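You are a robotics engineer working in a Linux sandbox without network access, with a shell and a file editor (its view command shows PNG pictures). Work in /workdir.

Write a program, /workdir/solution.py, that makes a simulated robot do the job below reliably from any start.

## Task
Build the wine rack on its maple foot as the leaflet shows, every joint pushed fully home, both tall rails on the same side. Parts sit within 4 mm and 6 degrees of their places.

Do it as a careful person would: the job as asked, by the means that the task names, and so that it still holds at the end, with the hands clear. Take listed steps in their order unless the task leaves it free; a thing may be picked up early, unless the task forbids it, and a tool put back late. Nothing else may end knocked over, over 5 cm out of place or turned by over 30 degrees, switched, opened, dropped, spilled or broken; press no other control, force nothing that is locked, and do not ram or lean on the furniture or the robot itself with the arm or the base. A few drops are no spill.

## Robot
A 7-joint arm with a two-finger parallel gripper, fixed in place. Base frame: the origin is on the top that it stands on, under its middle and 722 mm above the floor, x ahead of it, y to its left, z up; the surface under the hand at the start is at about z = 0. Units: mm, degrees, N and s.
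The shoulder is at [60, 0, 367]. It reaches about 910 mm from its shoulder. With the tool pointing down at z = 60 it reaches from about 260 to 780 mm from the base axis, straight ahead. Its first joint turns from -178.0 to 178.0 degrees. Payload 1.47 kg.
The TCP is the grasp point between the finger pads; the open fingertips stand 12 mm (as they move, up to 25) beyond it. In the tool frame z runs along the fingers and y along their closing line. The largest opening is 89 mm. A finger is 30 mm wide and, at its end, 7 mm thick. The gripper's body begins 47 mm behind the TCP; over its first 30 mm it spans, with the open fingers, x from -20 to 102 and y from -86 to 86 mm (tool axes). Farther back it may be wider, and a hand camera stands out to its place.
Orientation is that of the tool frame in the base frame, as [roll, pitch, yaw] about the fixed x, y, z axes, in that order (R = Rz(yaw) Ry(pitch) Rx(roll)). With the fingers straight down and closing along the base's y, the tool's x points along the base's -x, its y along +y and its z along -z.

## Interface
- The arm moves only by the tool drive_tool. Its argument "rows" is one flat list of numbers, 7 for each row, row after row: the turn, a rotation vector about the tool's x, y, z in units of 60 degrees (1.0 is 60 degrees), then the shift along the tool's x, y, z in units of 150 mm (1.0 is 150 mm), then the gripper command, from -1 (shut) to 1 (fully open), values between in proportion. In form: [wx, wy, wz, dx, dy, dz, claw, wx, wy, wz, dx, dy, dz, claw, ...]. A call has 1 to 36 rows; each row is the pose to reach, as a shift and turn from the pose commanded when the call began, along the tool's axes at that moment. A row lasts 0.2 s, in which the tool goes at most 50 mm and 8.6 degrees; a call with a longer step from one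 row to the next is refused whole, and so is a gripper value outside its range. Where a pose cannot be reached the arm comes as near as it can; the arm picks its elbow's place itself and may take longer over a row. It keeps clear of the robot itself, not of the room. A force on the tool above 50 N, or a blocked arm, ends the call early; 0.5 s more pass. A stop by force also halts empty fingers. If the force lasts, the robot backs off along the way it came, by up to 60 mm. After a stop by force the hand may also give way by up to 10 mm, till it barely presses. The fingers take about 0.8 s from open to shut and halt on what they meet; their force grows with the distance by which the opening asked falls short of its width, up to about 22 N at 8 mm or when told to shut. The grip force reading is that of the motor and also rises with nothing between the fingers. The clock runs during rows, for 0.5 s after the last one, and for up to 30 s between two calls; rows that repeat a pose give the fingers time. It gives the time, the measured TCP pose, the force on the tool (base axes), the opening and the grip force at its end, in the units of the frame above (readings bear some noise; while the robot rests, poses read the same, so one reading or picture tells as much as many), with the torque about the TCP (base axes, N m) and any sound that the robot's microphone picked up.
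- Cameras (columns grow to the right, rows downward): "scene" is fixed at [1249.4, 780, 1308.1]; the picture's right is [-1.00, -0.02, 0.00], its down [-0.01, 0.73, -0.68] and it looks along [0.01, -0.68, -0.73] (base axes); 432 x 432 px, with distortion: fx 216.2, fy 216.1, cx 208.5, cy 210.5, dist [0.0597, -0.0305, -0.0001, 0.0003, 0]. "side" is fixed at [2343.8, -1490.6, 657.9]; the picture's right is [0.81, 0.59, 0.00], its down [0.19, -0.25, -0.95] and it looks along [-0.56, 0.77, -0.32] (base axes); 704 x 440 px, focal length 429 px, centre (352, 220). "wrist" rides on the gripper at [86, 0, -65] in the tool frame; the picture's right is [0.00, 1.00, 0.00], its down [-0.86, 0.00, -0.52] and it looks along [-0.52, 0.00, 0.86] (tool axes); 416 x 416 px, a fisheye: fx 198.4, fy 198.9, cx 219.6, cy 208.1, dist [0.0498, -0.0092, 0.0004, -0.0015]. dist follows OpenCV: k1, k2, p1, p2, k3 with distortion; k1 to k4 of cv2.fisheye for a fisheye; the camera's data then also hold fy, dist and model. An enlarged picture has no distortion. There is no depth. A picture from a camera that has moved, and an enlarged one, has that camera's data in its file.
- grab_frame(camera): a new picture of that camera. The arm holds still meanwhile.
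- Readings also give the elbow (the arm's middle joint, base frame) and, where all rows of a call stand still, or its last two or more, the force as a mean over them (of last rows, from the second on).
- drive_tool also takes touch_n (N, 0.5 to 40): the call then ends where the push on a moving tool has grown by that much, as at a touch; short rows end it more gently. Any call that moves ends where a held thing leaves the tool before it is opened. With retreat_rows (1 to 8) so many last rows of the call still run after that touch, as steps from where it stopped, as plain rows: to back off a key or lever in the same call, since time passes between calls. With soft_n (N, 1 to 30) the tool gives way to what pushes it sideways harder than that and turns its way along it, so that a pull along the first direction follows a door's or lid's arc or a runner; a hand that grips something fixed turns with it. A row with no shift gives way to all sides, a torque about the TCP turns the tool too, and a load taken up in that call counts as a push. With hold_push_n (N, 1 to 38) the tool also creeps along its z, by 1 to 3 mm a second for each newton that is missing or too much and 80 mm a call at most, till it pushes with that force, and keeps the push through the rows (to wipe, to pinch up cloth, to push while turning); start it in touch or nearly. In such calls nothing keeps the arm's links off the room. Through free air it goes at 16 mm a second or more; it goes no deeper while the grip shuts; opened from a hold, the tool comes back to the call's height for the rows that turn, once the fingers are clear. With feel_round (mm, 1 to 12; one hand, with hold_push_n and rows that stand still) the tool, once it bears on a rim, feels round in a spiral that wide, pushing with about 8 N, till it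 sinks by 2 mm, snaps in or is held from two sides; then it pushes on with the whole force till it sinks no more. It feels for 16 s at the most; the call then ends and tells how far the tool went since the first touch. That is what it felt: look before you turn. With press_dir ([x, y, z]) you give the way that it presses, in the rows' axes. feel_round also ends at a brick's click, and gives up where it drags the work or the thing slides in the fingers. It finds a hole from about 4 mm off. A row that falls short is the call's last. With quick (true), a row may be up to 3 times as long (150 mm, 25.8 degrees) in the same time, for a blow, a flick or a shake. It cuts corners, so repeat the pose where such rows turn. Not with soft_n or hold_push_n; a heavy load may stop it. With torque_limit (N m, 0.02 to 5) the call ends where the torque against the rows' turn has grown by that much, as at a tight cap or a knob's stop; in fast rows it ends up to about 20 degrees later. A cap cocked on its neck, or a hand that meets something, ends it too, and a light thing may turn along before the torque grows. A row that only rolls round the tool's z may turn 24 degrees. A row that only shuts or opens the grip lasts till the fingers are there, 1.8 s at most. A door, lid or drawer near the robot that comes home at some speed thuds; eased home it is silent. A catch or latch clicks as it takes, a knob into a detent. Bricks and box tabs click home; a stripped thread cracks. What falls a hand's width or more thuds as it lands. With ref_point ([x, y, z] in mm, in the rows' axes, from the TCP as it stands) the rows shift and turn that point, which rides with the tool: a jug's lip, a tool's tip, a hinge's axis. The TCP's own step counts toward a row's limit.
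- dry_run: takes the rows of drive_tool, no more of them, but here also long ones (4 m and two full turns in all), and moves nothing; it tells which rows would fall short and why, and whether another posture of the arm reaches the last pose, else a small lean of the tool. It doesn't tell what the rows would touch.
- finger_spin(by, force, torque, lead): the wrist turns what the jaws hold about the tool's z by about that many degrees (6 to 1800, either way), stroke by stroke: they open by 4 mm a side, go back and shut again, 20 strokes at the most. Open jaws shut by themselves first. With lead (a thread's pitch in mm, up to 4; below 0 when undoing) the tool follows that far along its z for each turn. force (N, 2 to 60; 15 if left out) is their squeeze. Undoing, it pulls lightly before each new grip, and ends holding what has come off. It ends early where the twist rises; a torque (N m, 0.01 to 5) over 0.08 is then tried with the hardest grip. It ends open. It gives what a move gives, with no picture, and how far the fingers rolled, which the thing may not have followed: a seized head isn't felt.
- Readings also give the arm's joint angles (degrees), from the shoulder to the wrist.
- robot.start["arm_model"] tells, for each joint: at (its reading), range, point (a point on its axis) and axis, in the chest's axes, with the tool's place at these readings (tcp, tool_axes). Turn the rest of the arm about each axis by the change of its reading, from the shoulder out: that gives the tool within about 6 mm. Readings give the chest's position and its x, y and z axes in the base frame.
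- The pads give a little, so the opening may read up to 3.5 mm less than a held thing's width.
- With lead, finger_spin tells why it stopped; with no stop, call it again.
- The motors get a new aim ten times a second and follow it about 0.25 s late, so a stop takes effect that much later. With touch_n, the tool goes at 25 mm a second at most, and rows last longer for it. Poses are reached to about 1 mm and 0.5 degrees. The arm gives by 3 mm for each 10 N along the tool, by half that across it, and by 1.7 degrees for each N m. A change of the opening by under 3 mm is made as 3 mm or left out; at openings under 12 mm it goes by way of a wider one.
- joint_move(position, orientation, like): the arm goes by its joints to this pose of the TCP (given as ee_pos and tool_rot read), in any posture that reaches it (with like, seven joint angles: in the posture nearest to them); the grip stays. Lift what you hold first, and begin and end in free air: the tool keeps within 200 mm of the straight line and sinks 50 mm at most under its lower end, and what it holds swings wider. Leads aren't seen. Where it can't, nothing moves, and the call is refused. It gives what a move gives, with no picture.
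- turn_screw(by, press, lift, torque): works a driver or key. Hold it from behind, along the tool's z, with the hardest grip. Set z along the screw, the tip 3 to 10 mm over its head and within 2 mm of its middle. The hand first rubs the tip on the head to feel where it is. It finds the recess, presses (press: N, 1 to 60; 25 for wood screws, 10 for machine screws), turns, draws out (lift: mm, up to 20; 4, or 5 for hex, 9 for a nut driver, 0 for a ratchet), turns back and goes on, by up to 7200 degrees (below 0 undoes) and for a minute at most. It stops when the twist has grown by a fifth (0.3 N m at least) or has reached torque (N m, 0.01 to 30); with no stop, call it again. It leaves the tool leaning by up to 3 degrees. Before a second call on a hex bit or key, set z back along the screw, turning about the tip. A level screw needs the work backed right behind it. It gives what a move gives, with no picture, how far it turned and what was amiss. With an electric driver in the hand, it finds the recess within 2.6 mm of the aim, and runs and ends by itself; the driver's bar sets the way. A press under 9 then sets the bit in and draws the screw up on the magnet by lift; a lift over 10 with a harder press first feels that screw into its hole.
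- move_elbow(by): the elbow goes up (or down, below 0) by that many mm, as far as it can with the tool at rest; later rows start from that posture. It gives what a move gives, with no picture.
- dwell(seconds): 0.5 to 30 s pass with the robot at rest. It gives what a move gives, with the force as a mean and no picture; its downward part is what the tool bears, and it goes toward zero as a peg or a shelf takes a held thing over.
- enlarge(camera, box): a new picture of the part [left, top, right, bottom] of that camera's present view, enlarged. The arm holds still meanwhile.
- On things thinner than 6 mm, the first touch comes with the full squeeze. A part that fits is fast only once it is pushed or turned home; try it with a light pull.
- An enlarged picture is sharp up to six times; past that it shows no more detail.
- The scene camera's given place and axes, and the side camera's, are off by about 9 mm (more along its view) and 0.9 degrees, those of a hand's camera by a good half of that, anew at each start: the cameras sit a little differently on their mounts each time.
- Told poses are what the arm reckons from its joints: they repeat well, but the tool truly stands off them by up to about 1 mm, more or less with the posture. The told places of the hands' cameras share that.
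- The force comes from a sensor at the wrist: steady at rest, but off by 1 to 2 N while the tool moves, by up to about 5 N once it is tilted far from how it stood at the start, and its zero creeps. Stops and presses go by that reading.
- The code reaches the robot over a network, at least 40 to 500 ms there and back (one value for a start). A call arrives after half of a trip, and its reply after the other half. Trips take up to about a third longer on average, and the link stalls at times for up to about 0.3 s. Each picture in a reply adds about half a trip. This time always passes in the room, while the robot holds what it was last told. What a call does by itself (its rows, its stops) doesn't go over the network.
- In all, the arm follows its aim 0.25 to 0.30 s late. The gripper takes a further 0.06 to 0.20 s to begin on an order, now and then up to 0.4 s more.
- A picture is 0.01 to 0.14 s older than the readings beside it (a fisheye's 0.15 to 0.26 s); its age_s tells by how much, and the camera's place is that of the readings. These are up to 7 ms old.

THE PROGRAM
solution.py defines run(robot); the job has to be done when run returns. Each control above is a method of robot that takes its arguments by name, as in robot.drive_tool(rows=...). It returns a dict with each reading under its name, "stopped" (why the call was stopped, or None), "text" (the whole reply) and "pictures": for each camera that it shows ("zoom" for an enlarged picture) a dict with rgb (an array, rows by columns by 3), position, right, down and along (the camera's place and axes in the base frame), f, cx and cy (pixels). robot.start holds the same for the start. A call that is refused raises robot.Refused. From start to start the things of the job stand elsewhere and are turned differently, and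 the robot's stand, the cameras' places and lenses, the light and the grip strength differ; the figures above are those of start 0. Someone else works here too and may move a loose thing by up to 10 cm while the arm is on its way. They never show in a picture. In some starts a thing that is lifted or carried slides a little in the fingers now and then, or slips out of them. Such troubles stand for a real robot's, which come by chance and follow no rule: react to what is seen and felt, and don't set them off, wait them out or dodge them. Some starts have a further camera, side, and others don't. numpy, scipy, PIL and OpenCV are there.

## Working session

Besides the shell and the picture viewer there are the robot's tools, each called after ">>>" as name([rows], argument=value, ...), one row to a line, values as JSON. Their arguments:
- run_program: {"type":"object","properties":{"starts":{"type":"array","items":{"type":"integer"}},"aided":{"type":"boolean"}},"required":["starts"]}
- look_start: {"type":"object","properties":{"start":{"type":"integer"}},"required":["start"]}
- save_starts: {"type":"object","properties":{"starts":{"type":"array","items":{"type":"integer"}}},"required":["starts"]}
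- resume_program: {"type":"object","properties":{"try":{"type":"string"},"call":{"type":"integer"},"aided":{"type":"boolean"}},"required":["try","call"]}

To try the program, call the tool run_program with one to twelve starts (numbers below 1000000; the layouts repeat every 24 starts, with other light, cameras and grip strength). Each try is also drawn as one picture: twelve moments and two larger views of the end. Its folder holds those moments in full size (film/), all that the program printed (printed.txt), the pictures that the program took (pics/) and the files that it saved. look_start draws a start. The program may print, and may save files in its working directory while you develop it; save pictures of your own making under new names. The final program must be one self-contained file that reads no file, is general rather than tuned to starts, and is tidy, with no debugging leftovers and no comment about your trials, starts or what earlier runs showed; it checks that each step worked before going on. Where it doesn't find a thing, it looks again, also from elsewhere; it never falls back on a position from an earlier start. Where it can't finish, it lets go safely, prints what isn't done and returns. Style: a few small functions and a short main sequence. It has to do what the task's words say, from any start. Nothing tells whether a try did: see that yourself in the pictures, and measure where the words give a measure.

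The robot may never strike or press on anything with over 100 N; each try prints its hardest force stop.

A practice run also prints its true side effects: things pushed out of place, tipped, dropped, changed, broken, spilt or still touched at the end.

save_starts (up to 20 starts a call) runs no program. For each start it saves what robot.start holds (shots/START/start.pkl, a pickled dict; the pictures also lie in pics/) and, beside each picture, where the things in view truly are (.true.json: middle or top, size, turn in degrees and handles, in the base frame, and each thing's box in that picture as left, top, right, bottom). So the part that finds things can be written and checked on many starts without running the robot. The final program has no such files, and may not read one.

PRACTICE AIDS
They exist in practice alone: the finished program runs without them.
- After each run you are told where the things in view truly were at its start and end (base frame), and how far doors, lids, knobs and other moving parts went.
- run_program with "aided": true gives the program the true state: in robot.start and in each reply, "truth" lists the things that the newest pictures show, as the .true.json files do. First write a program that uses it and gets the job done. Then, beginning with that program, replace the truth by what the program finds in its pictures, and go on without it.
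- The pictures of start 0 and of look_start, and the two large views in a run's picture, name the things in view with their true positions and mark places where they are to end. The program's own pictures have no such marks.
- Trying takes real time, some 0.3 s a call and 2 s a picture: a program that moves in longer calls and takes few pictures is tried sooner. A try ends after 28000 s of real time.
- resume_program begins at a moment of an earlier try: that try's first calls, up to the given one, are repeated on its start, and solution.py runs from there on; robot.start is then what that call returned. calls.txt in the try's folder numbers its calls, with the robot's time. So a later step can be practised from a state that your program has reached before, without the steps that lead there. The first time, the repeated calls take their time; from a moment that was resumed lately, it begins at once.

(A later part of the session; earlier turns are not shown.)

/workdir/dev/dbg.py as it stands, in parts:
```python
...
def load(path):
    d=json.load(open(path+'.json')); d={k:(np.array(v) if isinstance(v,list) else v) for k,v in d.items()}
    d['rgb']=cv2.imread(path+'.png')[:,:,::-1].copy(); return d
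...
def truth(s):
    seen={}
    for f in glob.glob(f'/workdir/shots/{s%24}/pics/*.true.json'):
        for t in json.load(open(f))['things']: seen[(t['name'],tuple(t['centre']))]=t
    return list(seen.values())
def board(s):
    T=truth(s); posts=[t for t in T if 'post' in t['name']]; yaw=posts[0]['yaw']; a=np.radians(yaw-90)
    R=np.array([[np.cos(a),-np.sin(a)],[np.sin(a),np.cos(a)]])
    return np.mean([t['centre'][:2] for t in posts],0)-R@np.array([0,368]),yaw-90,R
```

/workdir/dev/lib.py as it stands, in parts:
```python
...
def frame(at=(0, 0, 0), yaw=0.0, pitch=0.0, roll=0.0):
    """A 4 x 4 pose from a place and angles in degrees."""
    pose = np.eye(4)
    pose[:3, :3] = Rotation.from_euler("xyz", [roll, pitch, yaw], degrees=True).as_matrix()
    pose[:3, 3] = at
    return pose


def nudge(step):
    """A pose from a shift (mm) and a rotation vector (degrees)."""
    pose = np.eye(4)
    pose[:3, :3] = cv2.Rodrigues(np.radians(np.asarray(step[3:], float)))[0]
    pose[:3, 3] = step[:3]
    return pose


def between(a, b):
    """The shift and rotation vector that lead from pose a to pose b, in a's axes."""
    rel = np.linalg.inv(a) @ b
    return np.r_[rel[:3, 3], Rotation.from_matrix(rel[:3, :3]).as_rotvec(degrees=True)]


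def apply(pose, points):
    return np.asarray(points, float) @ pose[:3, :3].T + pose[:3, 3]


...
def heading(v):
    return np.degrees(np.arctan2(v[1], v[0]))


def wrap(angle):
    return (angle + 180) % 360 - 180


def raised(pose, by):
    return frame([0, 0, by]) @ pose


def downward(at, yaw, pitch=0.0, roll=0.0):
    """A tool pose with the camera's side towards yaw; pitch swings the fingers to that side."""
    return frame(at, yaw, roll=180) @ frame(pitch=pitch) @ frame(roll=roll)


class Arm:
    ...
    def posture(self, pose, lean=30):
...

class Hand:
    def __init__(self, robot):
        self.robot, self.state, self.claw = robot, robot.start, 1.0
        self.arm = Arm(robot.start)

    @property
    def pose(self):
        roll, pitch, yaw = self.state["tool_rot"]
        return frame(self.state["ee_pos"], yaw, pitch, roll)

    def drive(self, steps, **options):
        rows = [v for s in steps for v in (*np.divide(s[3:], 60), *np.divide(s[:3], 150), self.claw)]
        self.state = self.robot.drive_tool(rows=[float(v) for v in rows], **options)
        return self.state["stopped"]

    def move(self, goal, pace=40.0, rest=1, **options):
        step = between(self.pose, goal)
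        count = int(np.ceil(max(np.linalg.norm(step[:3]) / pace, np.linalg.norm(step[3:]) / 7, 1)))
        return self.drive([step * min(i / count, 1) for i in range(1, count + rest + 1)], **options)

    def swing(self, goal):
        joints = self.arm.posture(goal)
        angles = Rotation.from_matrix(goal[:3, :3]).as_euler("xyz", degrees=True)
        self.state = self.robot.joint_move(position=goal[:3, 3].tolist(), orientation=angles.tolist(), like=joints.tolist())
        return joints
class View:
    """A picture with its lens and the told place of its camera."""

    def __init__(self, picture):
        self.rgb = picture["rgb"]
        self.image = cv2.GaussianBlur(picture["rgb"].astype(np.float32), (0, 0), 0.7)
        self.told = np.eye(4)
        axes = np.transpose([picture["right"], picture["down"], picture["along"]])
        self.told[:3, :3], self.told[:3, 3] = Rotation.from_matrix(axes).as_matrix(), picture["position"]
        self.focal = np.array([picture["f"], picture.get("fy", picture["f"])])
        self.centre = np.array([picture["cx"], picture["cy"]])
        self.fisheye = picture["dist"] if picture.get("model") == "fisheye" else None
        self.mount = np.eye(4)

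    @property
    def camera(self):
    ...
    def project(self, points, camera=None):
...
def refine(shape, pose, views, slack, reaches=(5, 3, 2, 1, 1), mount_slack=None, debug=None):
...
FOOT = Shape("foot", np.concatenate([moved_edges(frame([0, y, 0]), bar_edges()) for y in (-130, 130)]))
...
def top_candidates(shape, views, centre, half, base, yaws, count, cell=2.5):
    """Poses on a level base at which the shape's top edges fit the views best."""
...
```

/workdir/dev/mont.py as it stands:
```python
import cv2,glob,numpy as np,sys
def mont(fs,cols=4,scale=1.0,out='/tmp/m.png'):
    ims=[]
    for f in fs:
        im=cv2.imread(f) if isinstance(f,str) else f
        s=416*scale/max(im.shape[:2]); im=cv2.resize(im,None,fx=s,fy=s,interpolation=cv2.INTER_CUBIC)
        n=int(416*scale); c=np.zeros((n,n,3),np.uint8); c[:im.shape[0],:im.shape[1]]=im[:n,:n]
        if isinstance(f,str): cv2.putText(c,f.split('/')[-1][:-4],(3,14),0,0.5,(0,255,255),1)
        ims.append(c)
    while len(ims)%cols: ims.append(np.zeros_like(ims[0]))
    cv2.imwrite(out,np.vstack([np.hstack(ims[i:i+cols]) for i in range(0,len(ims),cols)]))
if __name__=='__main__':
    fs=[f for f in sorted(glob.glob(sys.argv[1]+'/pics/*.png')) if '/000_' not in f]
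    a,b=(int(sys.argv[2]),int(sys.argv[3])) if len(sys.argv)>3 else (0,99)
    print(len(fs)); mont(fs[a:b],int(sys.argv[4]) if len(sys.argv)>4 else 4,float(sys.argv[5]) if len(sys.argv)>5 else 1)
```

View /workdir/start0/pics/000_wrist.png

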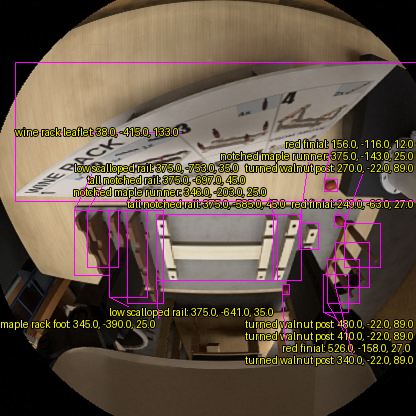

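```bash
cd /workdir; cat > dev/t5.py <<'EOF'
import sys; sys.path.insert(0,'/workdir/dev')
from dbg import *
import pickle
for s in range(24):
    o,yaw,R=board(s); st=pickle.load(open(f'/workdir/shots/{s}/start.pkl','rb'))
    print(s,np.round(o),yaw,'hand',st['ee_pos'],st['tool_rot'][2],st['joint angles'],list(st['pictures']))
    out=[]
    for t in truth(s):
        if 'post' in t['name']: continue
        p=R.T@(np.array(t['centre'][:2])-o)
        out.append((t['name'],tuple(np.round(p).astype(int).tolist()),t['centre'][2],round(t['yaw']-yaw),t.get('tilt')))
    for x in sorted(out):
        if 'finial' in x[0] or 'runner' in x[0] or 'rail' in x[0]: print('    ',x[0][:10],*x[1:],end=';')
    print()
EOF
python3 dev/t5.py; python3 -c "
import json; d=json.load(open('/workdir/shots/0/pics/000_scene.true.json')); print(json.dumps(d)[:2500])"
```

```text
0 [ 375. -390.] 0.0 hand [63.6, -386.2, 349.1] 179.9 [-140.8, -24.7, 44.9, 129.9, 18.4, 69.2, 74.7] ['scene', 'wrist', 'side']
     low scallo (0, -363) 35.0 180 0;     low scallo (0, -251) 35.0 180 0;     notched ma (-29, 187) 25.0 -91 0;     notched ma (0, 247) 25.0 90 0;     red finial (-219, 274) 12.0 25 90;     red finial (-126, 327) 27.0 15 0;     red finial (151, 232) 27.0 -174 0;     tall notch (0, -307) 45.0 180 0;     tall notch (0, -195) 45.0 180 0;
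1 [541. -11.] 45.0 hand [458.5, -63.0, 299.2] -179.9 [-97.1, -53.1, 70.8, 129.1, 50.1, 80.0, 130.9] ['scene', 'wrist', 'side']
     low scallo (1, -363) 35.0 -180 0;     low scallo (28, -275) 35.0 -180 0;     notched ma (-47, 202) 25.0 80 0;     notched ma (153, 87) 25.0 -188 0;     red finial (-107, 270) 27.0 8 0;     red finial (-92, 323) 27.0 11 0;     red finial (-35, 305) 27.0 90 0;     red finial (139, 282) 27.0 76 0;     tall notch (0, -307) 45.0 -180 0;     tall notch (1, -195) 45.0 -180 0;
2 [ 375. -390.] 0.0 hand [406.3, -230.2, 310.5] 179.7 [-47.8, -9.4, 13.5, 129.6, 2.6, 59.5, 144.5] ['scene', 'wrist', 'side']
     low scallo (0, -363) 35.0 180 0;     low scallo (0, -251) 35.0 180 0;     notched ma (0, 190) 25.0 90 0;     notched ma (0, 247) 25.0 90 0;     red finial (-136, 211) 27.0 2 0;     red finial (-94, 412) 15.0 -147 0;     red finial (11, 319) 27.0 140 0;     red finial (147, 380) 27.0 -174 0;     tall notch (0, -307) 45.0 180 0;     tall notch (0, -195) 45.0 180 0;
3 [541. -11.] 45.0 hand [451.5, 100.4, 331.8] -179.9 [93.0, -38.1, -65.5, 127.1, -35.7, 74.3, -136.0] ['scene', 'wrist', 'side']
     low scallo (0, -251) 35.0 -180 0;     low scallo (1, -363) 35.0 -180 0;     notched ma (0, 247) 25.0 90 0;     notched ma (145, 78) 25.0 -190 0;     red finial (-147, 237) 27.0 133 0;     red finial (-82, 316) 27.0 -53 0;     red finial (91, 185) 27.0 93 0;     red finial (152, 385) 27.0 115 0;     tall notch (0, -307) 45.0 -180 0;     tall notch (1, -195) 45.0 -180 0;
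4 [ 375. -390.] 0.0 hand [461.3, 36.8, 291.1] 180.0 [84.4, -36.2, -70.1, 131.8, -37.1, 67.1, -145.1] ['scene', 'wrist', 'side']
     low scallo (0, -363) 35.0 180 0;     low scallo (0, -251) 35.0 180 0;     notched ma (0, 190) 25.0 90 0;     notched ma (0, 247) 25.0 90 0;     red finial (-155, 248) 27.0 41 0;     red finial (121, 38) 27.0 -47 0;     red finial (143, 219) 27.0 -25 0;     red finial (172, 379) 15.0 22 0;     tall notch (0, -307) 45.0 180 0;     tall notch (0, -195) 45.0 180 0;
5 [470.  60.] 45.0 hand [448.6, 290.2, 342.3] 180.0 [30.0, 2.3, 6.9, 111.7, -0.3, 66.0, -143.0] ['scene', 'wrist', 'side']
     low scallo (0, -364) 35.0 -180 0;     low scallo (0, -251) 35.0 -180 0;     notched ma (0, 190) 25.0 90 0;     notched ma (0, 247) 25.0 90 0;     red finial (128, 147) 27.0 -60 0;     red finial (142, 93) 27.0 135 0;     red finial (150, 373) 27.0 -113 0;     red finial (159, 232) 27.0 41 0;     tall notch (0, -307) 45.0 -180 0;     tall notch (0, -195) 45.0 -180 0;
6 [541. -11.] 45.0 hand [367.2, 171.8, 303.0] -179.9 [95.8, -42.6, -57.1, 139.7, -36.9, 71.2, -119.3] ['scene', 'wrist', 'side']
     low scallo (0, -251) 35.0 -180 0;     low scallo (1, -363) 35.0 -180 0;     notched ma (0, 191) 25.0 90 0;     notched ma (0, 247) 25.0 90 0;     red finial (-109, 308) 27.0 -179 0;     red finial (111, 26) 27.0 103 0;     red finial (112, 140) 27.0 -158 0;     red finial (141, 285) 27.0 -22 0;     tall notch (0, -307) 45.0 -180 0;     tall notch (1, -195) 45.0 -180 0;
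7 [541. -11.] 45.0 hand [302.5, 325.9, 302.8] 180.0 [71.4, -11.0, -17.3, 132.4, -3.8, 58.2, -123.5] ['scene', 'wrist', 'side']
     low scallo (0, -251) 35.0 -180 0;     low scallo (1, -363) 35.0 -180 0;     notched ma (0, 247) 25.0 90 0;     notched ma (1, 190) 25.0 90 0;     red finial (-174, 159) 15.0 89 0;     red finial (-153, 251) 27.0 -209 0;     red finial (104, 324) 27.0 -221 0;     red finial (116, 116) 27.0 -167 0;     tall notch (0, -307) 45.0 -180 0;     tall notch (1, -195) 45.0 -180 0;
8 [ 375. -390.] 0.0 hand [91.1, -501.7, 351.2] 179.8 [-17.6, 18.7, -77.3, 105.9, 19.6, 70.9, 79.3] ['scene', 'wrist', 'side']
     low scallo (-3, -280) 35.0 0 0;     low scallo (0, -363) 35.0 -180 0;     notched ma (0, 190) 25.0 90 0;     notched ma (71, 295) 25.0 -85 0;     red finial (-172, 291) 15.0 104 0;     red finial (-114, 293) 27.0 147 0;     red finial (140, 131) 27.0 -152 0;     tall notch (0, -307) 45.0 180 0;     tall notch (0, -195) 45.0 180 0;
9 [ 375. -390.] 0.0 hand [106.3, -513.4, 328.8] 180.0 [-19.0, 27.9, -77.9, 104.7, 28.9, 71.4, 74.7] ['scene', 'wrist', 'side']
     low scallo (0, -363) 35.0 -180 0;     low scallo (0, -251) 35.0 -180 0;     notched ma (-23, 235) 25.0 90 0;     notched ma (0, 190) 25.0 90 0;     red finial (-168, 410) 15.0 100 0;     red finial (-154, 288) 27.0 53 0;     red finial (123, 231) 27.0 -89 0;     red finial (130, 144) 27.0 166 0;     tall notch (0, -307) 45.0 180 0;     tall notch (0, -195) 45.0 180 0;
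10 [ 375. -390.] 0.0 hand [487.6, -218.3, 285.6] 179.9 [-31.2, 4.4, 4.2, 118.9, -0.4, 56.6, 153.4] ['scene', 'wrist', 'side']
     low scallo (0, -363) 35.0 180 0;     low scallo (0, -251) 35.0 180 0;     notched ma (-74, 187) 25.0 96 0;     notched ma (0, 247) 25.0 90 0;     red finial (111, 315) 27.0 100 0;     red finial (142, 161) 27.0 -102 0;     red finial (156, 282) 27.0 -36 0;     red finial (177, 68) 12.0 -75 90;     tall notch (0, -307) 45.0 180 0;     tall notch (0, -195) 45.0 180 0;
11 [541. -11.] 45.0 hand [451.8, 284.2, 340.3] -180.0 [28.8, 2.3, 7.3, 112.0, -0.3, 65.7, -143.8] ['scene', 'wrist', 'side']
     low scallo (0, -251) 35.0 -180 0;     low scallo (1, -363) 35.0 -180 0;     notched ma (0, 191) 25.0 90 0;     notched ma (0, 247) 25.0 90 0;     red finial (-158, 290) 27.0 55 0;     red finial (115, 89) 27.0 90 0;     red finial (153, 343) 27.0 33 0;     red finial (155, 163) 27.0 -8 0;     tall notch (0, -307) 45.0 -180 0;     tall notch (1, -195) 45.0 -180 0;
12 [ 375. -340.] 0.0 hand [401.0, -277.9, 301.9] 179.9 [-42.9, -4.0, 3.7, 125.8, 0.3, 58.3, 140.7] ['scene', 'wrist', 'side']
     low scallo (0, -363) 35.0 180 0;     low scallo (0, -251) 35.0 180 0;     notched ma (0, 190) 25.0 90 0;     notched ma (0, 247) 25.0 90 0;     red finial (-159, 289) 27.0 -80 0;     red finial (-139, 229) 27.0 -15 0;     red finial (-115, 293) 27.0 -175 0;     red finial (-58, 323) 27.0 -134 0;     tall notch (0, -307) 45.0 180 0;     tall notch (0, -195) 45.0 180 0;
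13 [ 375. -390.] 0.0 hand [465.2, -11.3, 298.5] 179.9 [-95.5, 48.0, 108.7, 129.3, -46.5, 76.2, -144.3] ['scene', 'wrist', 'side']
     low scallo (0, -251) 35.0 180 0;     low scallo (14, -377) 37.0 -9 1;     notched ma (0, 190) 25.0 90 0;     notched ma (0, 247) 25.0 90 0;     red finial (-190, 410) 12.0 -91 90;     red finial (-80, 290) 27.0 92 0;     red finial (8, 325) 27.0 -59 0;     red finial (117, 138) 27.0 5 0;     tall notch (0, -307) 45.0 180 0;     tall notch (0, -195) 45.0 180 0;
14 [ 375. -390.] 0.0 hand [263.0, -380.7, 291.6] -180.0 [-113.8, -7.7, 50.5, 128.4, 7.1, 56.8, 112.5] ['scene', 'wrist', 'side']
     low scallo (0, -363) 35.0 -180 0;     low scallo (0, -251) 35.0 -180 0;     notched ma (0, 190) 25.0 90 0;     notched ma (0, 247) 25.0 90 0;     red finial (-174, 156) 15.0 -66 0;     red finial (133, 106) 27.0 -108 0;     red finial (174, 38) 15.0 -15 0;     red finial (174, 152) 15.0 -154 0;     tall notch (0, -307) 45.0 180 0;     tall notch (0, -195) 45.0 180 0;
15 [541. -11.] 45.0 hand [352.8, 300.1, 270.6] -180.0 [41.8, -5.6, 3.9, 133.0, 0.4, 52.6, -134.6] ['scene', 'wrist', 'side']
     low scallo (0, -251) 35.0 -180 0;     low scallo (1, -363) 35.0 -180 0;     notched ma (0, 247) 25.0 90 0;     notched ma (1, 190) 25.0 90 0;     red finial (-153, 333) 27.0 21 0;     red finial (-39, 293) 27.0 -212 0;     red finial (111, 40) 27.0 -107 0;     red finial (141, 190) 27.0 105 0;     tall notch (0, -307) 45.0 -180 0;     tall notch (1, -195) 45.0 -180 0;
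16 [ 375. -390.] 0.0 hand [56.9, -508.9, 326.2] 179.9 [-33.8, 14.7, -61.8, 107.7, 14.1, 65.9, 79.4] ['scene', 'wrist', 'side']
     low scallo (0, -363) 35.0 -180 0;     low scallo (0, -251) 35.0 -180 0;     notched ma (0, 190) 25.0 90 0;     notched ma (0, 247) 25.0 90 0;     red finial (-185, 196) 12.0 -106 90;     red finial (48, 314) 27.0 -153 0;     red finial (91, 286) 27.0 10 0;     red finial (139, 273) 27.0 -68 0;     tall notch (0, -307) 45.0 180 0;     tall notch (0, -195) 45.0 180 0;
17 [ 375. -390.] 0.0 hand [145.6, -384.8, 297.9] 179.9 [-118.0, -15.9, 38.4, 134.8, 11.6, 58.4, 93.2] ['scene', 'wrist', 'side']
     low scallo (0, -363) 35.0 180 0;     low scallo (0, -251) 35.0 180 0;     notched ma (0, 190) 25.0 90 0;     notched ma (0, 247) 25.0 90 0;     red finial (-138, 275) 27.0 72 0;     red finial (52, 424) 12.0 169 90;     red finial (127, -15) 27.0 131 0;     red finial (138, 185) 27.0 108 0;     tall notch (0, -307) 45.0 180 0;     tall notch (0, -195) 45.0 180 0;
18 [ 375. -390.] 0.0 hand [461.9, 24.6, 282.3] 179.9 [78.6, -29.3, -68.9, 133.3, -31.2, 62.0, -151.6] ['scene', 'wrist', 'side']
     low scallo (0, -363) 35.0 180 0;     low scallo (0, -251) 35.0 180 0;     notched ma (0, 190) 25.0 90 0;     notched ma (0, 247) 25.0 90 0;     red finial (-187, 289) 12.0 -118 90;     red finial (145, 211) 27.0 78 0;     red finial (154, 338) 27.0 -168 0;     red finial (159, 84) 27.0 -160 0;     tall notch (0, -307) 45.0 180 0;     tall notch (0, -195) 45.0 180 0;
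19 [ 375. -340.] 0.0 hand [455.9, -80.2, 302.4] -180.0 [-100.1, -54.1, 70.4, 128.6, 50.6, 81.2, 128.0] ['scene', 'wrist', 'side']
     low scallo (0, -363) 35.0 180 0;     low scallo (0, -251) 35.0 180 0;     notched ma (0, 190) 25.0 90 0;     notched ma (179, 194) 13.0 178 0;     red finial (-109, 254) 27.0 87 0;     red finial (75, 276) 27.0 40 0;     red finial (84, 226) 27.0 180 0;     red finial (135, 17) 27.0 -134 0;     tall notch (0, -307) 45.0 180 0;     tall notch (0, -195) 45.0 180 0;
20 [ 375. -390.] 0.0 hand [340.0, -324.0, 319.4] 179.9 [-98.8, -10.8, 47.3, 126.0, 9.0, 61.8, 123.7] ['scene', 'wrist', 'side']
     low scallo (0, -363) 35.0 180 0;     low scallo (0, -251) 35.0 180 0;     notched ma (0, 190) 25.0 90 0;     notched ma (55, 308) 25.0 -80 0;     red finial (-192, 379) 12.0 -64 90;     red finial (-19, 414) 15.0 0 0;     red finial (157, 172) 27.0 -154 0;     red finial (159, 242) 27.0 120 0;     tall notch (0, -307) 45.0 180 0;     tall notch (0, -195) 45.0 180 0;
21 [ 375. -390.] 0.0 hand [303.2, -261.0, 326.1] 179.9 [-101.2, -33.3, 46.9, 137.4, 25.4, 68.8, 110.8] ['scene', 'wrist', 'side']
     low scallo (0, -363) 35.0 180 0;     low scallo (0, -251) 35.0 180 0;     notched ma (0, 190) 25.0 90 0;     notched ma (0, 247) 25.0 90 0;     red finial (-215, 280) 12.0 165 90;     red finial (-154, 229) 27.0 0 0;     red finial (-31, 293) 27.0 -164 0;     red finial (150, 229) 27.0 -150 0;     tall notch (0, -307) 45.0 180 0;     tall notch (0, -195) 45.0 180 0;
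22 [ 375. -390.] 0.0 hand [98.4, -524.8, 303.9] 180.0 [-53.8, 14.2, -35.0, 106.0, 9.1, 62.6, 87.8] ['scene', 'wrist', 'side']
     low scallo (0, -363) 35.0 180 0;     low scallo (0, -251) 35.0 180 0;     notched ma (0, 190) 25.0 90 0;     notched ma (0, 247) 25.0 90 0;     red finial (-159, 288) 27.0 173 0;     red finial (46, 308) 27.0 -22 0;     red finial (131, 145) 27.0 87 0;     tall notch (0, -307) 45.0 180 0;     tall notch (0, -195) 45.0 180 0;
23 [ 375. -340.] 0.0 hand [458.5, -64.8, 310.6] -179.9 [-97.2, -53.1, 69.4, 127.9, 49.2, 81.5, 131.0] ['scene', 'wrist', 'side']
     low scallo (0, -363) 35.0 180 0;     low scallo (0, -251) 35.0 180 0;     notched ma (0, 190) 25.0 90 0;     notched ma (0, 247) 25.0 90 0;     red finial (-186, 167) 12.0 81 90;     red finial (81, 289) 27.0 -172 0;     red finial (124, 317) 27.0 48 0;     red finial (132, 113) 27.0 -144 0;     tall notch (0, -307) 45.0 180 0;     tall notch (0, -195) 45.0 180 0;
{"time_s": 0.0, "things": [{"name": "tall notched rail", "centre": [375.0, -585.0, 45.0], "size": [306.0, 12.0, 66.0], "yaw": 180.0, "tilt": 0, "foot_top_z": [12.0, 78.0], "box": [296, 193, 336, 200]}, {"name": "low scalloped rail", "centre": [375.0, -641.0, 35.0], "size": [306.0, 12.0, 46.0], "yaw": 180.0, "tilt": 0, "foot_top_z": [12.0, 58.0], "box": [295, 190, 333, 194]}, {"name": "notched maple runner", "centre": [346.0, -203.0, 25.0], "size": [24.0, 220.0, 26.0], "yaw": -91.0, "tilt": 0, "foot_top_z": [12.0, 38.0], "box": [319, 232, 353, 238]}, {"name": "tall notched rail", "centre": [375.0, -697.0, 45.0], "size": [306.0, 12.0, 66.0], "yaw": 180.0, "tilt": 0, "foot_top_z": [12.0, 78.0], "box": [293, 184, 332, 191]}, {"name": "low scalloped rail", "centre": [375.0, -753.0, 35.0], "size": [306.0, 12.0, 46.0], "yaw": 180.0, "tilt":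 0, "foot_top_z": [12.0, 58.0], "box": [292, 182, 328, 186]}, {"name": "notched maple runner", "centre": [375.0, -143.0, 25.0], "size": [24.0, 220.0, 26.0], "yaw": 90.0, "tilt": 0, "foot_top_z": [12.0, 38.0], "box": [318, 238, 352, 245]}, {"name": "turned walnut post", "centre": [480.0, -22.0, 89.0], "size": [23.0, 23.0, 150.0], "yaw": 90.0, "tilt": 0, "foot_top_z": [14.0, 164.0], "box": [324, 244, 335, 257]}, {"name": "red finial", "centre": [249.0, -63.0, 27.0], "size": [24.0, 24.0, 30.0], "yaw": 15.0, "tilt": 0, "foot_top_z": [12.0, 42.0]}, {"name": "turned walnut post", "centre": [410.0, -22.0, 89.0], "size": [23.0, 23.0, 150.0], "yaw": 90.0, "tilt": 0, "foot_top_z": [14.0, 164.0], "box": [334, 245, 347, 257]}, {"name": "red finial", "centre": [526.0, -158.0, 27.0], "size": [24.0, 24.0, 30.0], "yaw": -174.0, "tilt": 0, "foot_top_z": [12.0, 42.0]}, {"name": "turned walnut post", "centre": [340.0, -22.0, 89.0], "size": [23.0, 23.0, 150.0], "yaw": 90.0, "tilt": 0, "foot_top_z": [14.0, 164.0], "box": [346, 245, 358, 258]}, {"name": "turned walnut post", "centre": [270.0, -22.0, 89.0], "size": [23.0, 23.0, 150.0], "yaw": 90.0, "tilt": 0, "foot_top_z": [14.0, 164.0], "box": [356, 245, 370, 258]}, {"name": "red finial", "centre": [156.0, -116.0, 12.0], "size": [24.0, 24.0, 30.0], "yaw": 25.0, "tilt": 90, "foot_top_z": [-3.0, 26.0]}, {"name": "wine rack leaflet", "centre": [38.0, -415.0, 133.0], "size": [420.0, 193.0, 265.0], "yaw": 107.0, "tilt": 0, "foot_top_z": [0.0, 265.0], "box": [337, 173, 415, 240]}, {"name": "maple rack foot", "centre": [345.0, -390.0, 25.0], "size": [284.0, 220.0, 26.0], "yaw": 90.0, "tilt": 0, "foot_top_z
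```

```bash
cd /workdir; ls runs/008_start2/pics | grep png | tr '\n' ' '; python3 dev/mont.py runs/008_start2 14 26 4 0.9
```

```text
000_scene.png 000_side.png 000_wrist.png 002_zoom.png 003_zoom.png 004_zoom.png 006_zoom.png 009_zoom.png 012_zoom.png 013_zoom.png 014_zoom.png 015_zoom.png 019_zoom.png 020_zoom.png 021_zoom.png 022_zoom.png 023_zoom.png 027_wrist.png 031_wrist.png 034_wrist.png 17
```

View /tmp/m.png

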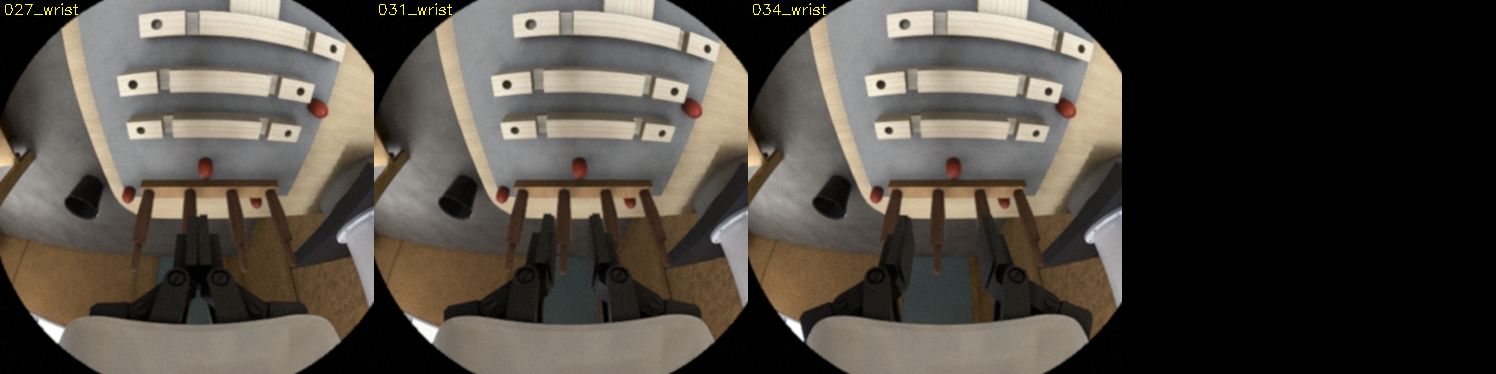

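```bash
cd /workdir; python3 dev/mont.py runs/008_start2 8 14 3 1.1
```

```text
17
```

View /tmp/m.png

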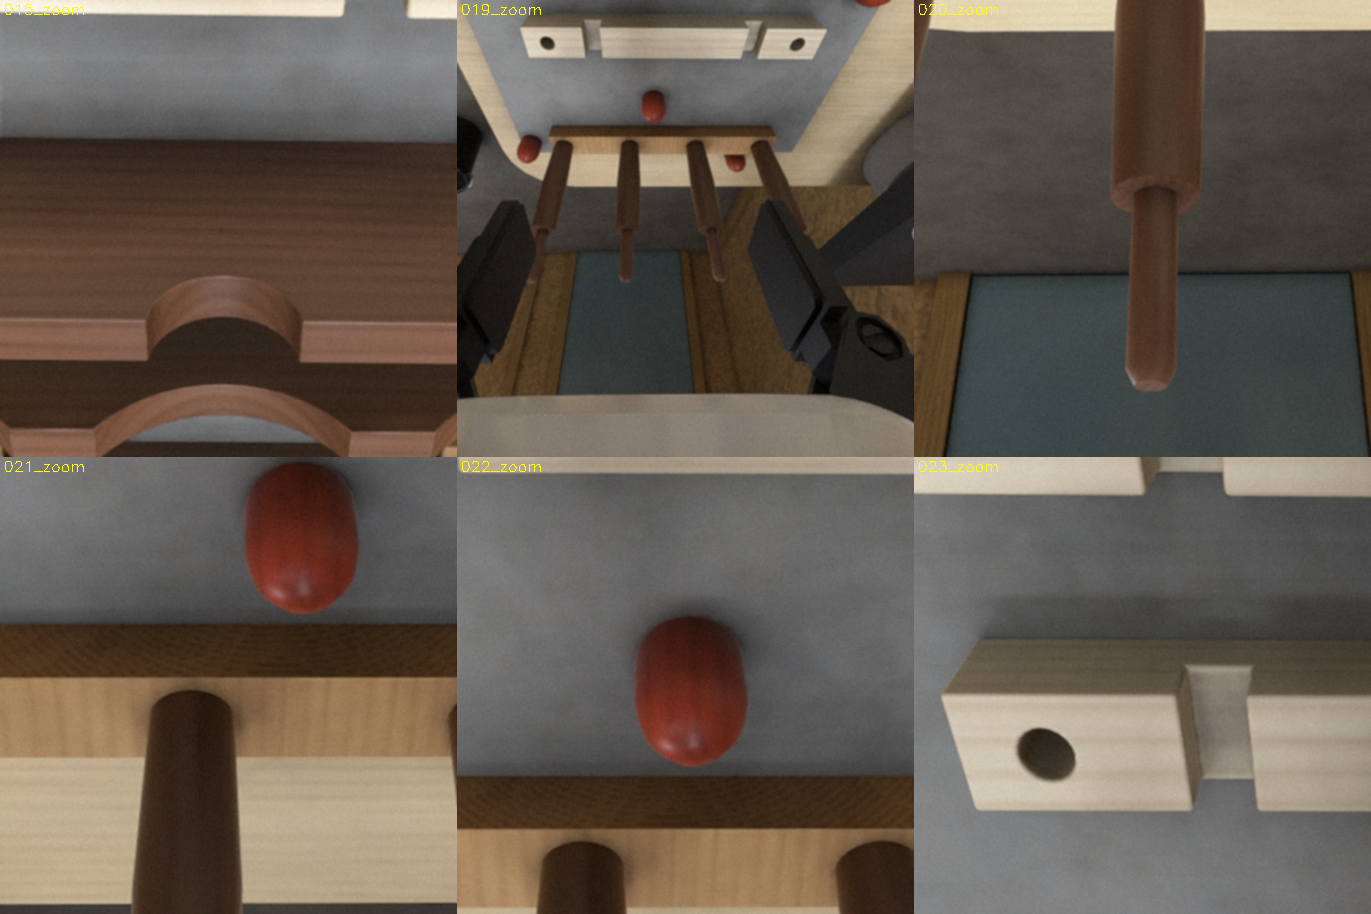

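```bash
cd /workdir; python3 - <<'EOF'
s=open('dev/p0_motion.py').read()
s=s[:s.index('class Hand:')]
s+='''class Hand:
    """The robot's controls in terms of absolute poses; aim is the pose that was commanded last."""

    def __init__(self, robot):
        self.robot, self.state = robot, robot.start
        self.arm = Arm(robot.start)
        self.aim, self.claw = self.pose, 1.0

    @property
    def pose(self):
        roll, pitch, yaw = self.state["tool_rot"]
        return frame(self.state["ee_pos"], yaw, pitch, roll)

    @property
    def width(self):
        return self.state["grip_width"]

    @property
    def force(self):
        return np.array(self.state["ft_force"])

    def drive(self, poses, **options):
        """One row for each pose. Tells whether the call was stopped."""
        steps = [between(self.aim, pose) for pose in poses]
        rows = [float(v) for s in steps for v in (*s[3:] / 60, *s[:3] / 150, self.claw)]
        self.state = self.robot.drive_tool(rows=rows, **options)
        self.aim = self.pose if self.state["stopped"] else poses[-1]
        return bool(self.state["stopped"])

    def move(self, *goals, pace=40.0, rest=0, **options):
        """Straight lines through the goals. Tells whether the tool was stopped on the way."""
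        poses = [self.aim]
        for goal in goals:
            start, step = poses[-1], between(poses[-1], goal)
            count = int(np.ceil(max(np.linalg.norm(step[:3]) / pace, np.linalg.norm(step[3:]) / 7, 1)))
            poses += [start @ nudge(step * i / count) for i in range(1, count + 1)]
        poses = poses[1:] + [poses[-1]] * rest
        return any(self.drive(poses[i:i + 36], **options) for i in range(0, len(poses), 36))

    def grip(self, width):
        self.claw = float(np.clip(width / 44.4 - 1, -1, 1))
        self.drive([self.aim] * 5)

    def swing(self, goal):
        joints = self.arm.posture(goal)
        angles = Rotation.from_matrix(goal[:3, :3]).as_euler("xyz", degrees=True)
        self.state = self.robot.joint_move(position=goal[:3, 3].tolist(), orientation=angles.tolist(), like=joints.tolist())
        self.aim = self.pose if self.state["stopped"] else goal
'''
open('dev/p0_motion.py','w').write(s)
EOF
cat > dev/mk.sh <<'EOF'
#!/bin/bash
# usage: mk.sh extra.py  -> solution.py = library + extra
cd /workdir; cat dev/p[0-9]_*.py > dev/lib.py; cat dev/lib.py "$@" > solution.py
EOF
chmod +x dev/mk.sh
cat > dev/e1.py <<'EOF'


def say(h,tag):
    s=h.state; print('%-10s'%tag,s['ee_pos'],s['tool_rot'],'F',s['ft_force'],'M',s['moment'],'w',s['grip_width'],s['finger_force'],'|',s['stopped'], '|', s['text'].split('\n')[0][:300] if s['stopped'] else '')
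def snap(h,point=None,size=140):
    h.robot.dwell(seconds=0.5)
    if point is None: return h.robot.grab_frame(camera='wrist')
    v=View(h.robot.grab_frame(camera='wrist')['pictures']['wrist'])
    for p in np.reshape(point,(-1,3)):
        c=np.clip(v.project(np.array(p,float)),size/2,416-size/2)
        h.robot.enlarge(camera='wrist',box=[int(c[0]-size/2),int(c[1]-size/2),int(c[0]+size/2),int(c[1]+size/2)])
def run(robot):
    h=Hand(robot); np.set_printoptions(precision=2,suppress=True,linewidth=200)
    h.move(raised(h.aim,10))
    h.swing(downward([450,-230,300],-20))
    # tall rail at (375,-585), z 12..78
    g=downward([375,-585,72],0)
    h.swing(raised(g,120)); h.grip(36); snap(h)
    h.move(raised(g,20)); snap(h); h.move(g,touch_n=5); say(h,'at rail')
    h.grip(0); say(h,'gripped'); snap(h)
    h.move(raised(g,15),pace=5); say(h,'lifted')
    h.move(raised(g,100)); say(h,'up'); snap(h)
    t=downward([405,-390,72],-90)
    h.swing(raised(t,100)); h.move(raised(t,35)); say(h,'hover'); snap(h,[[405,-520,38],[405,-260,38]],100)
    for z in range(30,-4,-2):
        h.move(raised(t,z)); say(h,'z %d'%z)
        if h.force[2]>25: break
    snap(h)
EOF
dev/mk.sh dev/e1.py
```

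```text
(no output)
```

>>> run_program(starts=[2])

```text
start 2: the program ran to its end; ended at 52 s after 42 calls; force stops 0; side effects: wr neck0 is still touched; picture: runs/013_start2/film.png
truly, at the start (base frame, mm): tall notched rail middle [375.0, -585.0, 45.0], turned 180.0 degrees; low scalloped rail middle [375.0, -641.0, 35.0], turned 180.0 degrees; notched maple runner middle [375.0, -200.0, 25.0], turned 90.0 degrees; tall notched rail middle [375.0, -697.0, 45.0], turned 180.0 degrees; low scalloped rail middle [375.0, -753.0, 35.0], turned 180.0 degrees; notched maple runner middle [375.0, -143.0, 25.0], turned 90.0 degrees; turned walnut post middle [480.0, -22.0, 89.0], turned 90.0 degrees; red finial middle [522.0, -10.0, 27.0], turned -174.0 degrees; turned walnut post middle [410.0, -22.0, 89.0], turned 90.0 degrees; red finial middle [239.0, -179.0, 27.0], turned 2.0 degrees; turned walnut post middle [340.0, -22.0, 89.0], turned 90.0 degrees; red finial middle [386.0, -71.0, 27.0], turned 140.0 degrees; turned walnut post middle [270.0, -22.0, 89.0], turned 90.0 degrees; red finial middle [281.0, 22.0, 15.0], turned -147.0 degrees; maple rack foot middle [345.0, -390.0, 25.0], turned 90.0 degrees; wine rack parts board middle [375.0, -390.0, 15.0], turned 90.0 degrees
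truly, at the end (base frame, mm): tall notched rail middle [407.0, -390.0, 52.0], turned 90.0 degrees; low scalloped rail middle [375.0, -641.0, 35.0], turned 180.0 degrees; notched maple runner middle [375.0, -200.0, 25.0], turned 90.0 degrees; tall notched rail middle [375.0, -697.0, 45.0], turned 180.0 degrees; low scalloped rail middle [375.0, -753.0, 35.0], turned 180.0 degrees; notched maple runner middle [375.0, -143.0, 25.0], turned 90.0 degrees; turned walnut post middle [480.0, -22.0, 89.0], turned 90.0 degrees; turned walnut post middle [410.0, -22.0, 89.0], turned 90.0 degrees; red finial middle [239.0, -179.0, 27.0], turned 2.0 degrees; turned walnut post middle [340.0, -22.0, 89.0], turned 90.0 degrees; red finial middle [386.0, -71.0, 27.0], turned 140.0 degrees; turned walnut post middle [270.0, -22.0, 89.0], turned 90.0 degrees; wine rack parts board middle [375.0, -390.0, 15.0], turned 90.0 degrees; maple rack foot middle [345.0, -392.0, 25.0], turned 90.0 degrees; wine rack leaflet middle [3.0, -417.0, 133.0], turned 101.0 degrees
.1] M [0.0, -0.03, 0.01] w 36.1 0.0 | None | 
gripped    [375.0, -585.0, 72.2] [179.9, -0.1, -0.2] F [0.0, -0.2, -0.2] M [-0.01, -0.14, -0.01] w 12.0 27.1 | None | 
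lifted     [374.3, -585.5, 87.1] [180.0, -0.1, -0.2] F [-0.3, -0.4, -1.4] M [0.05, -0.05, 0.0] w 12.0 27.8 | None | 
up         [374.9, -584.0, 171.4] [180.0, 0.0, -0.2] F [0.1, 0.2, -1.7] M [-0.03, 0.0, 0.01] w 12.0 28.1 | None | 
hover      [405.1, -390.5, 106.6] [179.8, 0.0, -90.0] F [-0.4, -0.4, -1.6] M [0.04, -0.06, 0.0] w 12.0 28.0 | None | 
z 30       [404.9, -390.1, 102.1] [179.8, 0.0, -90.0] F [0.1, -0.4, -1.3] M [0.05, 0.0, -0.01] w 12.0 26.9 | None | 
z 28       [404.8, -390.0, 99.4] [179.8, 0.1, -90.0] F [-0.2, -0.5, -1.3] M [0.07, -0.03, 0.0] w 12.0 27.6 | None | 
z 26       [405.0, -389.9, 97.8] [179.8, 0.1, -90.0] F [0.1, -0.4, -1.4] M [0.05, 0.02, 0.01] w 12.0 27.7 | None | 
z 24       [404.9, -389.9, 95.7] [179.8, 0.1, -90.0] F [0.2, -0.3, -1.4] M [0.03, 0.02, 0.01] w 12.0 27.6 | None | 
z 22       [404.9, -389.9, 93.9] [179.8, 0.1, -90.0] F [0.0, -0.4, -1.2] M [0.05, 0.01, 0.0] w 12.0 27.6 | None | 
z 20       [405.0, -390.3, 91.9] [179.8, 0.0, -90.0] F [0.0, -0.3, -1.2] M [0.04, 0.0, 0.01] w 12.0 27.9 | None | 
z 18       [405.1, -390.3, 90.3] [179.8, 0.0, -90.0] F [0.1, -0.3, -1.5] M [0.03, 0.0, 0.02] w 12.0 27.6 | None | 
z 16       [404.9, -389.9, 87.9] [179.8, 0.0, -90.0] F [-0.1, -0.7, -1.3] M [0.08, -0.02, 0.01] w 12.0 27.7 | None | 
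z 14       [404.9, -389.8, 85.8] [179.8, 0.0, -90.0] F [0.1, -0.2, -1.2] M [0.02, 0.03, 0.01] w 12.0 27.6 | None | 
z 12       [405.0, -390.0, 84.4] [179.8, -0.1, -90.0] F [0.0, -0.7, -1.0] M [0.01, -0.01, 0.01] w 12.0 28.2 | None | 
z 10       [405.2, -390.1, 83.9] [179.8, -0.2, -90.0] F [-1.3, 1.5, 4.4] M [0.04, 0.03, -0.01] w 12.0 28.2 | None | 
z 8        [405.3, -390.1, 83.9] [179.8, -0.2, -90.0] F [-2.0, 3.0, 7.0] M [-0.02, 0.07, -0.02] w 12.0 28.2 | None | 
z 6        [405.5, -390.2, 83.9] [179.7, -0.1, -90.0] F [-3.0, 4.7, 11.4] M [0.06, 0.13, -0.02] w 12.0 27.3 | None | 
z 4        [405.7, -390.3, 83.7] [179.9, -0.1, -90.0] F [-3.3, 6.6, 15.7] M [0.1, 0.1, -0.01] w 12.0 28.2 | None | 
z 2        [405.7, -389.9, 79.0] [179.9, -0.2, -90.0] F [-1.4, 4.0, 10.2] M [-0.01, 0.02, -0.03] w 12.0 27.9 | None | 
z 0        [405.7, -390.0, 78.9] [179.9, -0.1, -90.0] F [-2.3, 5.6, 13.1] M [0.01, 0.05, -0.03] w 12.0 27.8 | None | 
z -2       [405.8, -390.1, 78.8] [179.9, 0.0, -90.0] F [-3.3, 7.4, 17.6] M [0.13, 0.1, -0.02] w 12.0 28.2 | None |
```

```bash
cd /workdir; head -5 runs/013_start2/printed.txt; python3 dev/mont.py runs/013_start2 0 8 4 0.9
```

```text
at rail    [374.9, -584.9, 72.3] [-180.0, -0.1, -0.2] F [-0.2, 0.0, -0.1] M [0.0, -0.03, 0.01] w 36.1 0.0 | None | 
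gripped    [375.0, -585.0, 72.2] [179.9, -0.1, -0.2] F [0.0, -0.2, -0.2] M [-0.01, -0.14, -0.01] w 12.0 27.1 | None | 
lifted     [374.3, -585.5, 87.1] [180.0, -0.1, -0.2] F [-0.3, -0.4, -1.4] M [0.05, -0.05, 0.0] w 12.0 27.8 | None | 
up         [374.9, -584.0, 171.4] [180.0, 0.0, -0.2] F [0.1, 0.2, -1.7] M [-0.03, 0.0, 0.01] w 12.0 28.1 | None | 
hover      [405.1, -390.5, 106.6] [179.8, 0.0, -90.0] F [-0.4, -0.4, -1.6] M [0.04, -0.06, 0.0] w 12.0 28.0 | None | 
8
```

View /tmp/m.png

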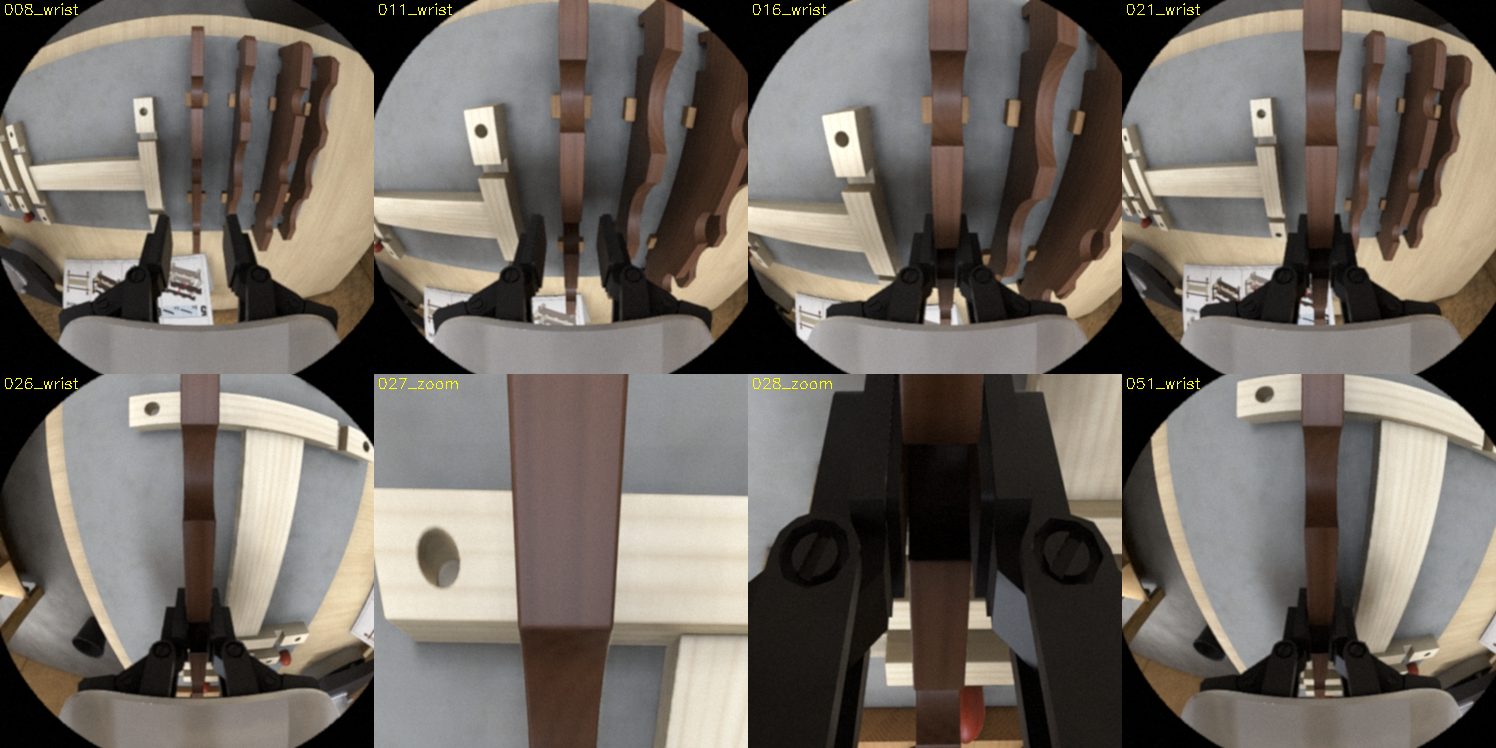

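```bash
cd /workdir; cat runs/013_start2/pics/027_zoom.json; cat runs/013_start2/pics/026_wrist.json; cat > dev/e2.py <<'EOF'


def say(h,tag):
    s=h.state; print('%-10s'%tag,s['ee_pos'],s['tool_rot'],'F',s['ft_force'],'w',s['grip_width'],s['joint angles'],s['elbow'],'|',s['stopped'], '|', s['text'].split('\n')[0][:300] if s['stopped'] else '')
class Eye:
    def __init__(self, hand):
        self.hand, self.mount = hand, np.eye(4)
        self.lens = self.wide()
        self.place = np.linalg.inv(hand.pose) @ self.lens.told
    def wide(self):
        view = View(self.hand.robot.grab_frame(camera="wrist")["pictures"]["wrist"])
        view.mount = self.mount
        return view
    def close(self, points, margin=8):
        pixels = self.lens.project(np.reshape(points, (-1, 3)), self.hand.pose @ self.place @ self.mount)
        low, high = pixels.min(0), pixels.max(0)
        half = np.clip((high - low).max() / 2 + margin, 35, 130)
        centre = np.clip((low + high) / 2, half, 416 - half)
        view = View(self.hand.robot.enlarge(camera="wrist", box=[int(v) for v in (*(centre - half), *(centre + half))])["pictures"]["zoom"])
        view.mount = self.mount
        return view
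def polar(bearing, radius, height, pitch=0):
    return downward(apply(frame(yaw=bearing), [radius, 0, height]), bearing, pitch)
def run(robot):
    h=Hand(robot); np.set_printoptions(precision=2,suppress=True,linewidth=200)
    at=h.aim[:3,3]; b0=heading(at); r0=np.hypot(*at[:2])
    path=[frame([0,0,max(0,310-at[2])])@h.aim]
    first=path[0].copy(); first[:2,3]*=max(r0,530)/r0; first[2,3]=310
    path+=[frame(yaw=(10-b0)*k)@first for k in np.linspace(0,1,6)]
    h.move(*path); say(h,'arc')
    h.swing(polar(10,500,320)); say(h,'canon')
    h.swing(polar(-15,470,300,15)); robot.dwell(seconds=0.5); say(h,'over')
    eye=Eye(h); v=eye.lens
    best=(None,0)
    for c,score in top_candidates(FOOT,[v],[420,-150],380,12,np.arange(0,180,3),4):
        p,sup=refine(FOOT,c,[v],[8,8,5,0,0,3]); print('cand',c[:3,3],heading(c[:3,0]),score,p[:3,3],heading(p[:3,0]),sup)
        if sup*score>best[1]: best=(p,sup*score)
    foot=best[0]; foot[2,3]=12
    if (foot[:3,3]-h.arm.shoulder)@foot[:3,0]<0: foot=foot@frame(yaw=180)
    az=heading(foot[:3,3]-h.arm.shoulder); c=foot[:3,3]
    y0=heading(foot[:3,0])
    if abs(wrap(y0-az))>abs(wrap(y0-90-az)): y0-=90
    poses=[downward(c+[0,0,190],az+d) for d in (-100,-45,0,45,100)]
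    poses+=[downward(c+[0,0,z],y0) for z in (130,260)]
    poses+=[downward(apply(foot,[x,y,190]),y0) for x,y in ((90,0),(-50,0),(0,90),(0,-70))]
    poses+=[downward(c+[0,0,170],y0,p,r) for p,r in ((25,0),(-25,0),(0,25),(0,-25))]
    for g in poses:
        if h.arm.posture(g) is None: print('unreachable'); continue
        h.swing(g); robot.dwell(seconds=0.5); say(h,'view')
        eye.wide()
        for y in (-130,130): eye.close(apply(foot,[[-115,y,26],[115,y,26]]))
EOF
dev/mk.sh dev/e2.py
```

```text
{"position": [405.7, -475.7, 170.7], "right": [-1.0, -0.0019, 0.003], "down": [-0.0001, 0.8556, 0.5177], "along": [-0.0036, 0.5177, -0.8556], "f": 400.7, "cx": 206.5, "cy": 653.9, "age_s": 0.192}{"position": [405.7, -475.7, 170.7], "right": [-1.0, -0.0019, 0.0029], "down": [-0.0001, 0.8556, 0.5177], "along": [-0.0035, 0.5177, -0.8556], "f": 198.4, "cx": 219.6, "cy": 208.1, "fy": 198.9, "dist": [0.0498, -0.0092, 0.0004, -0.0015], "model": "fisheye", "age_s": 0.201}
```

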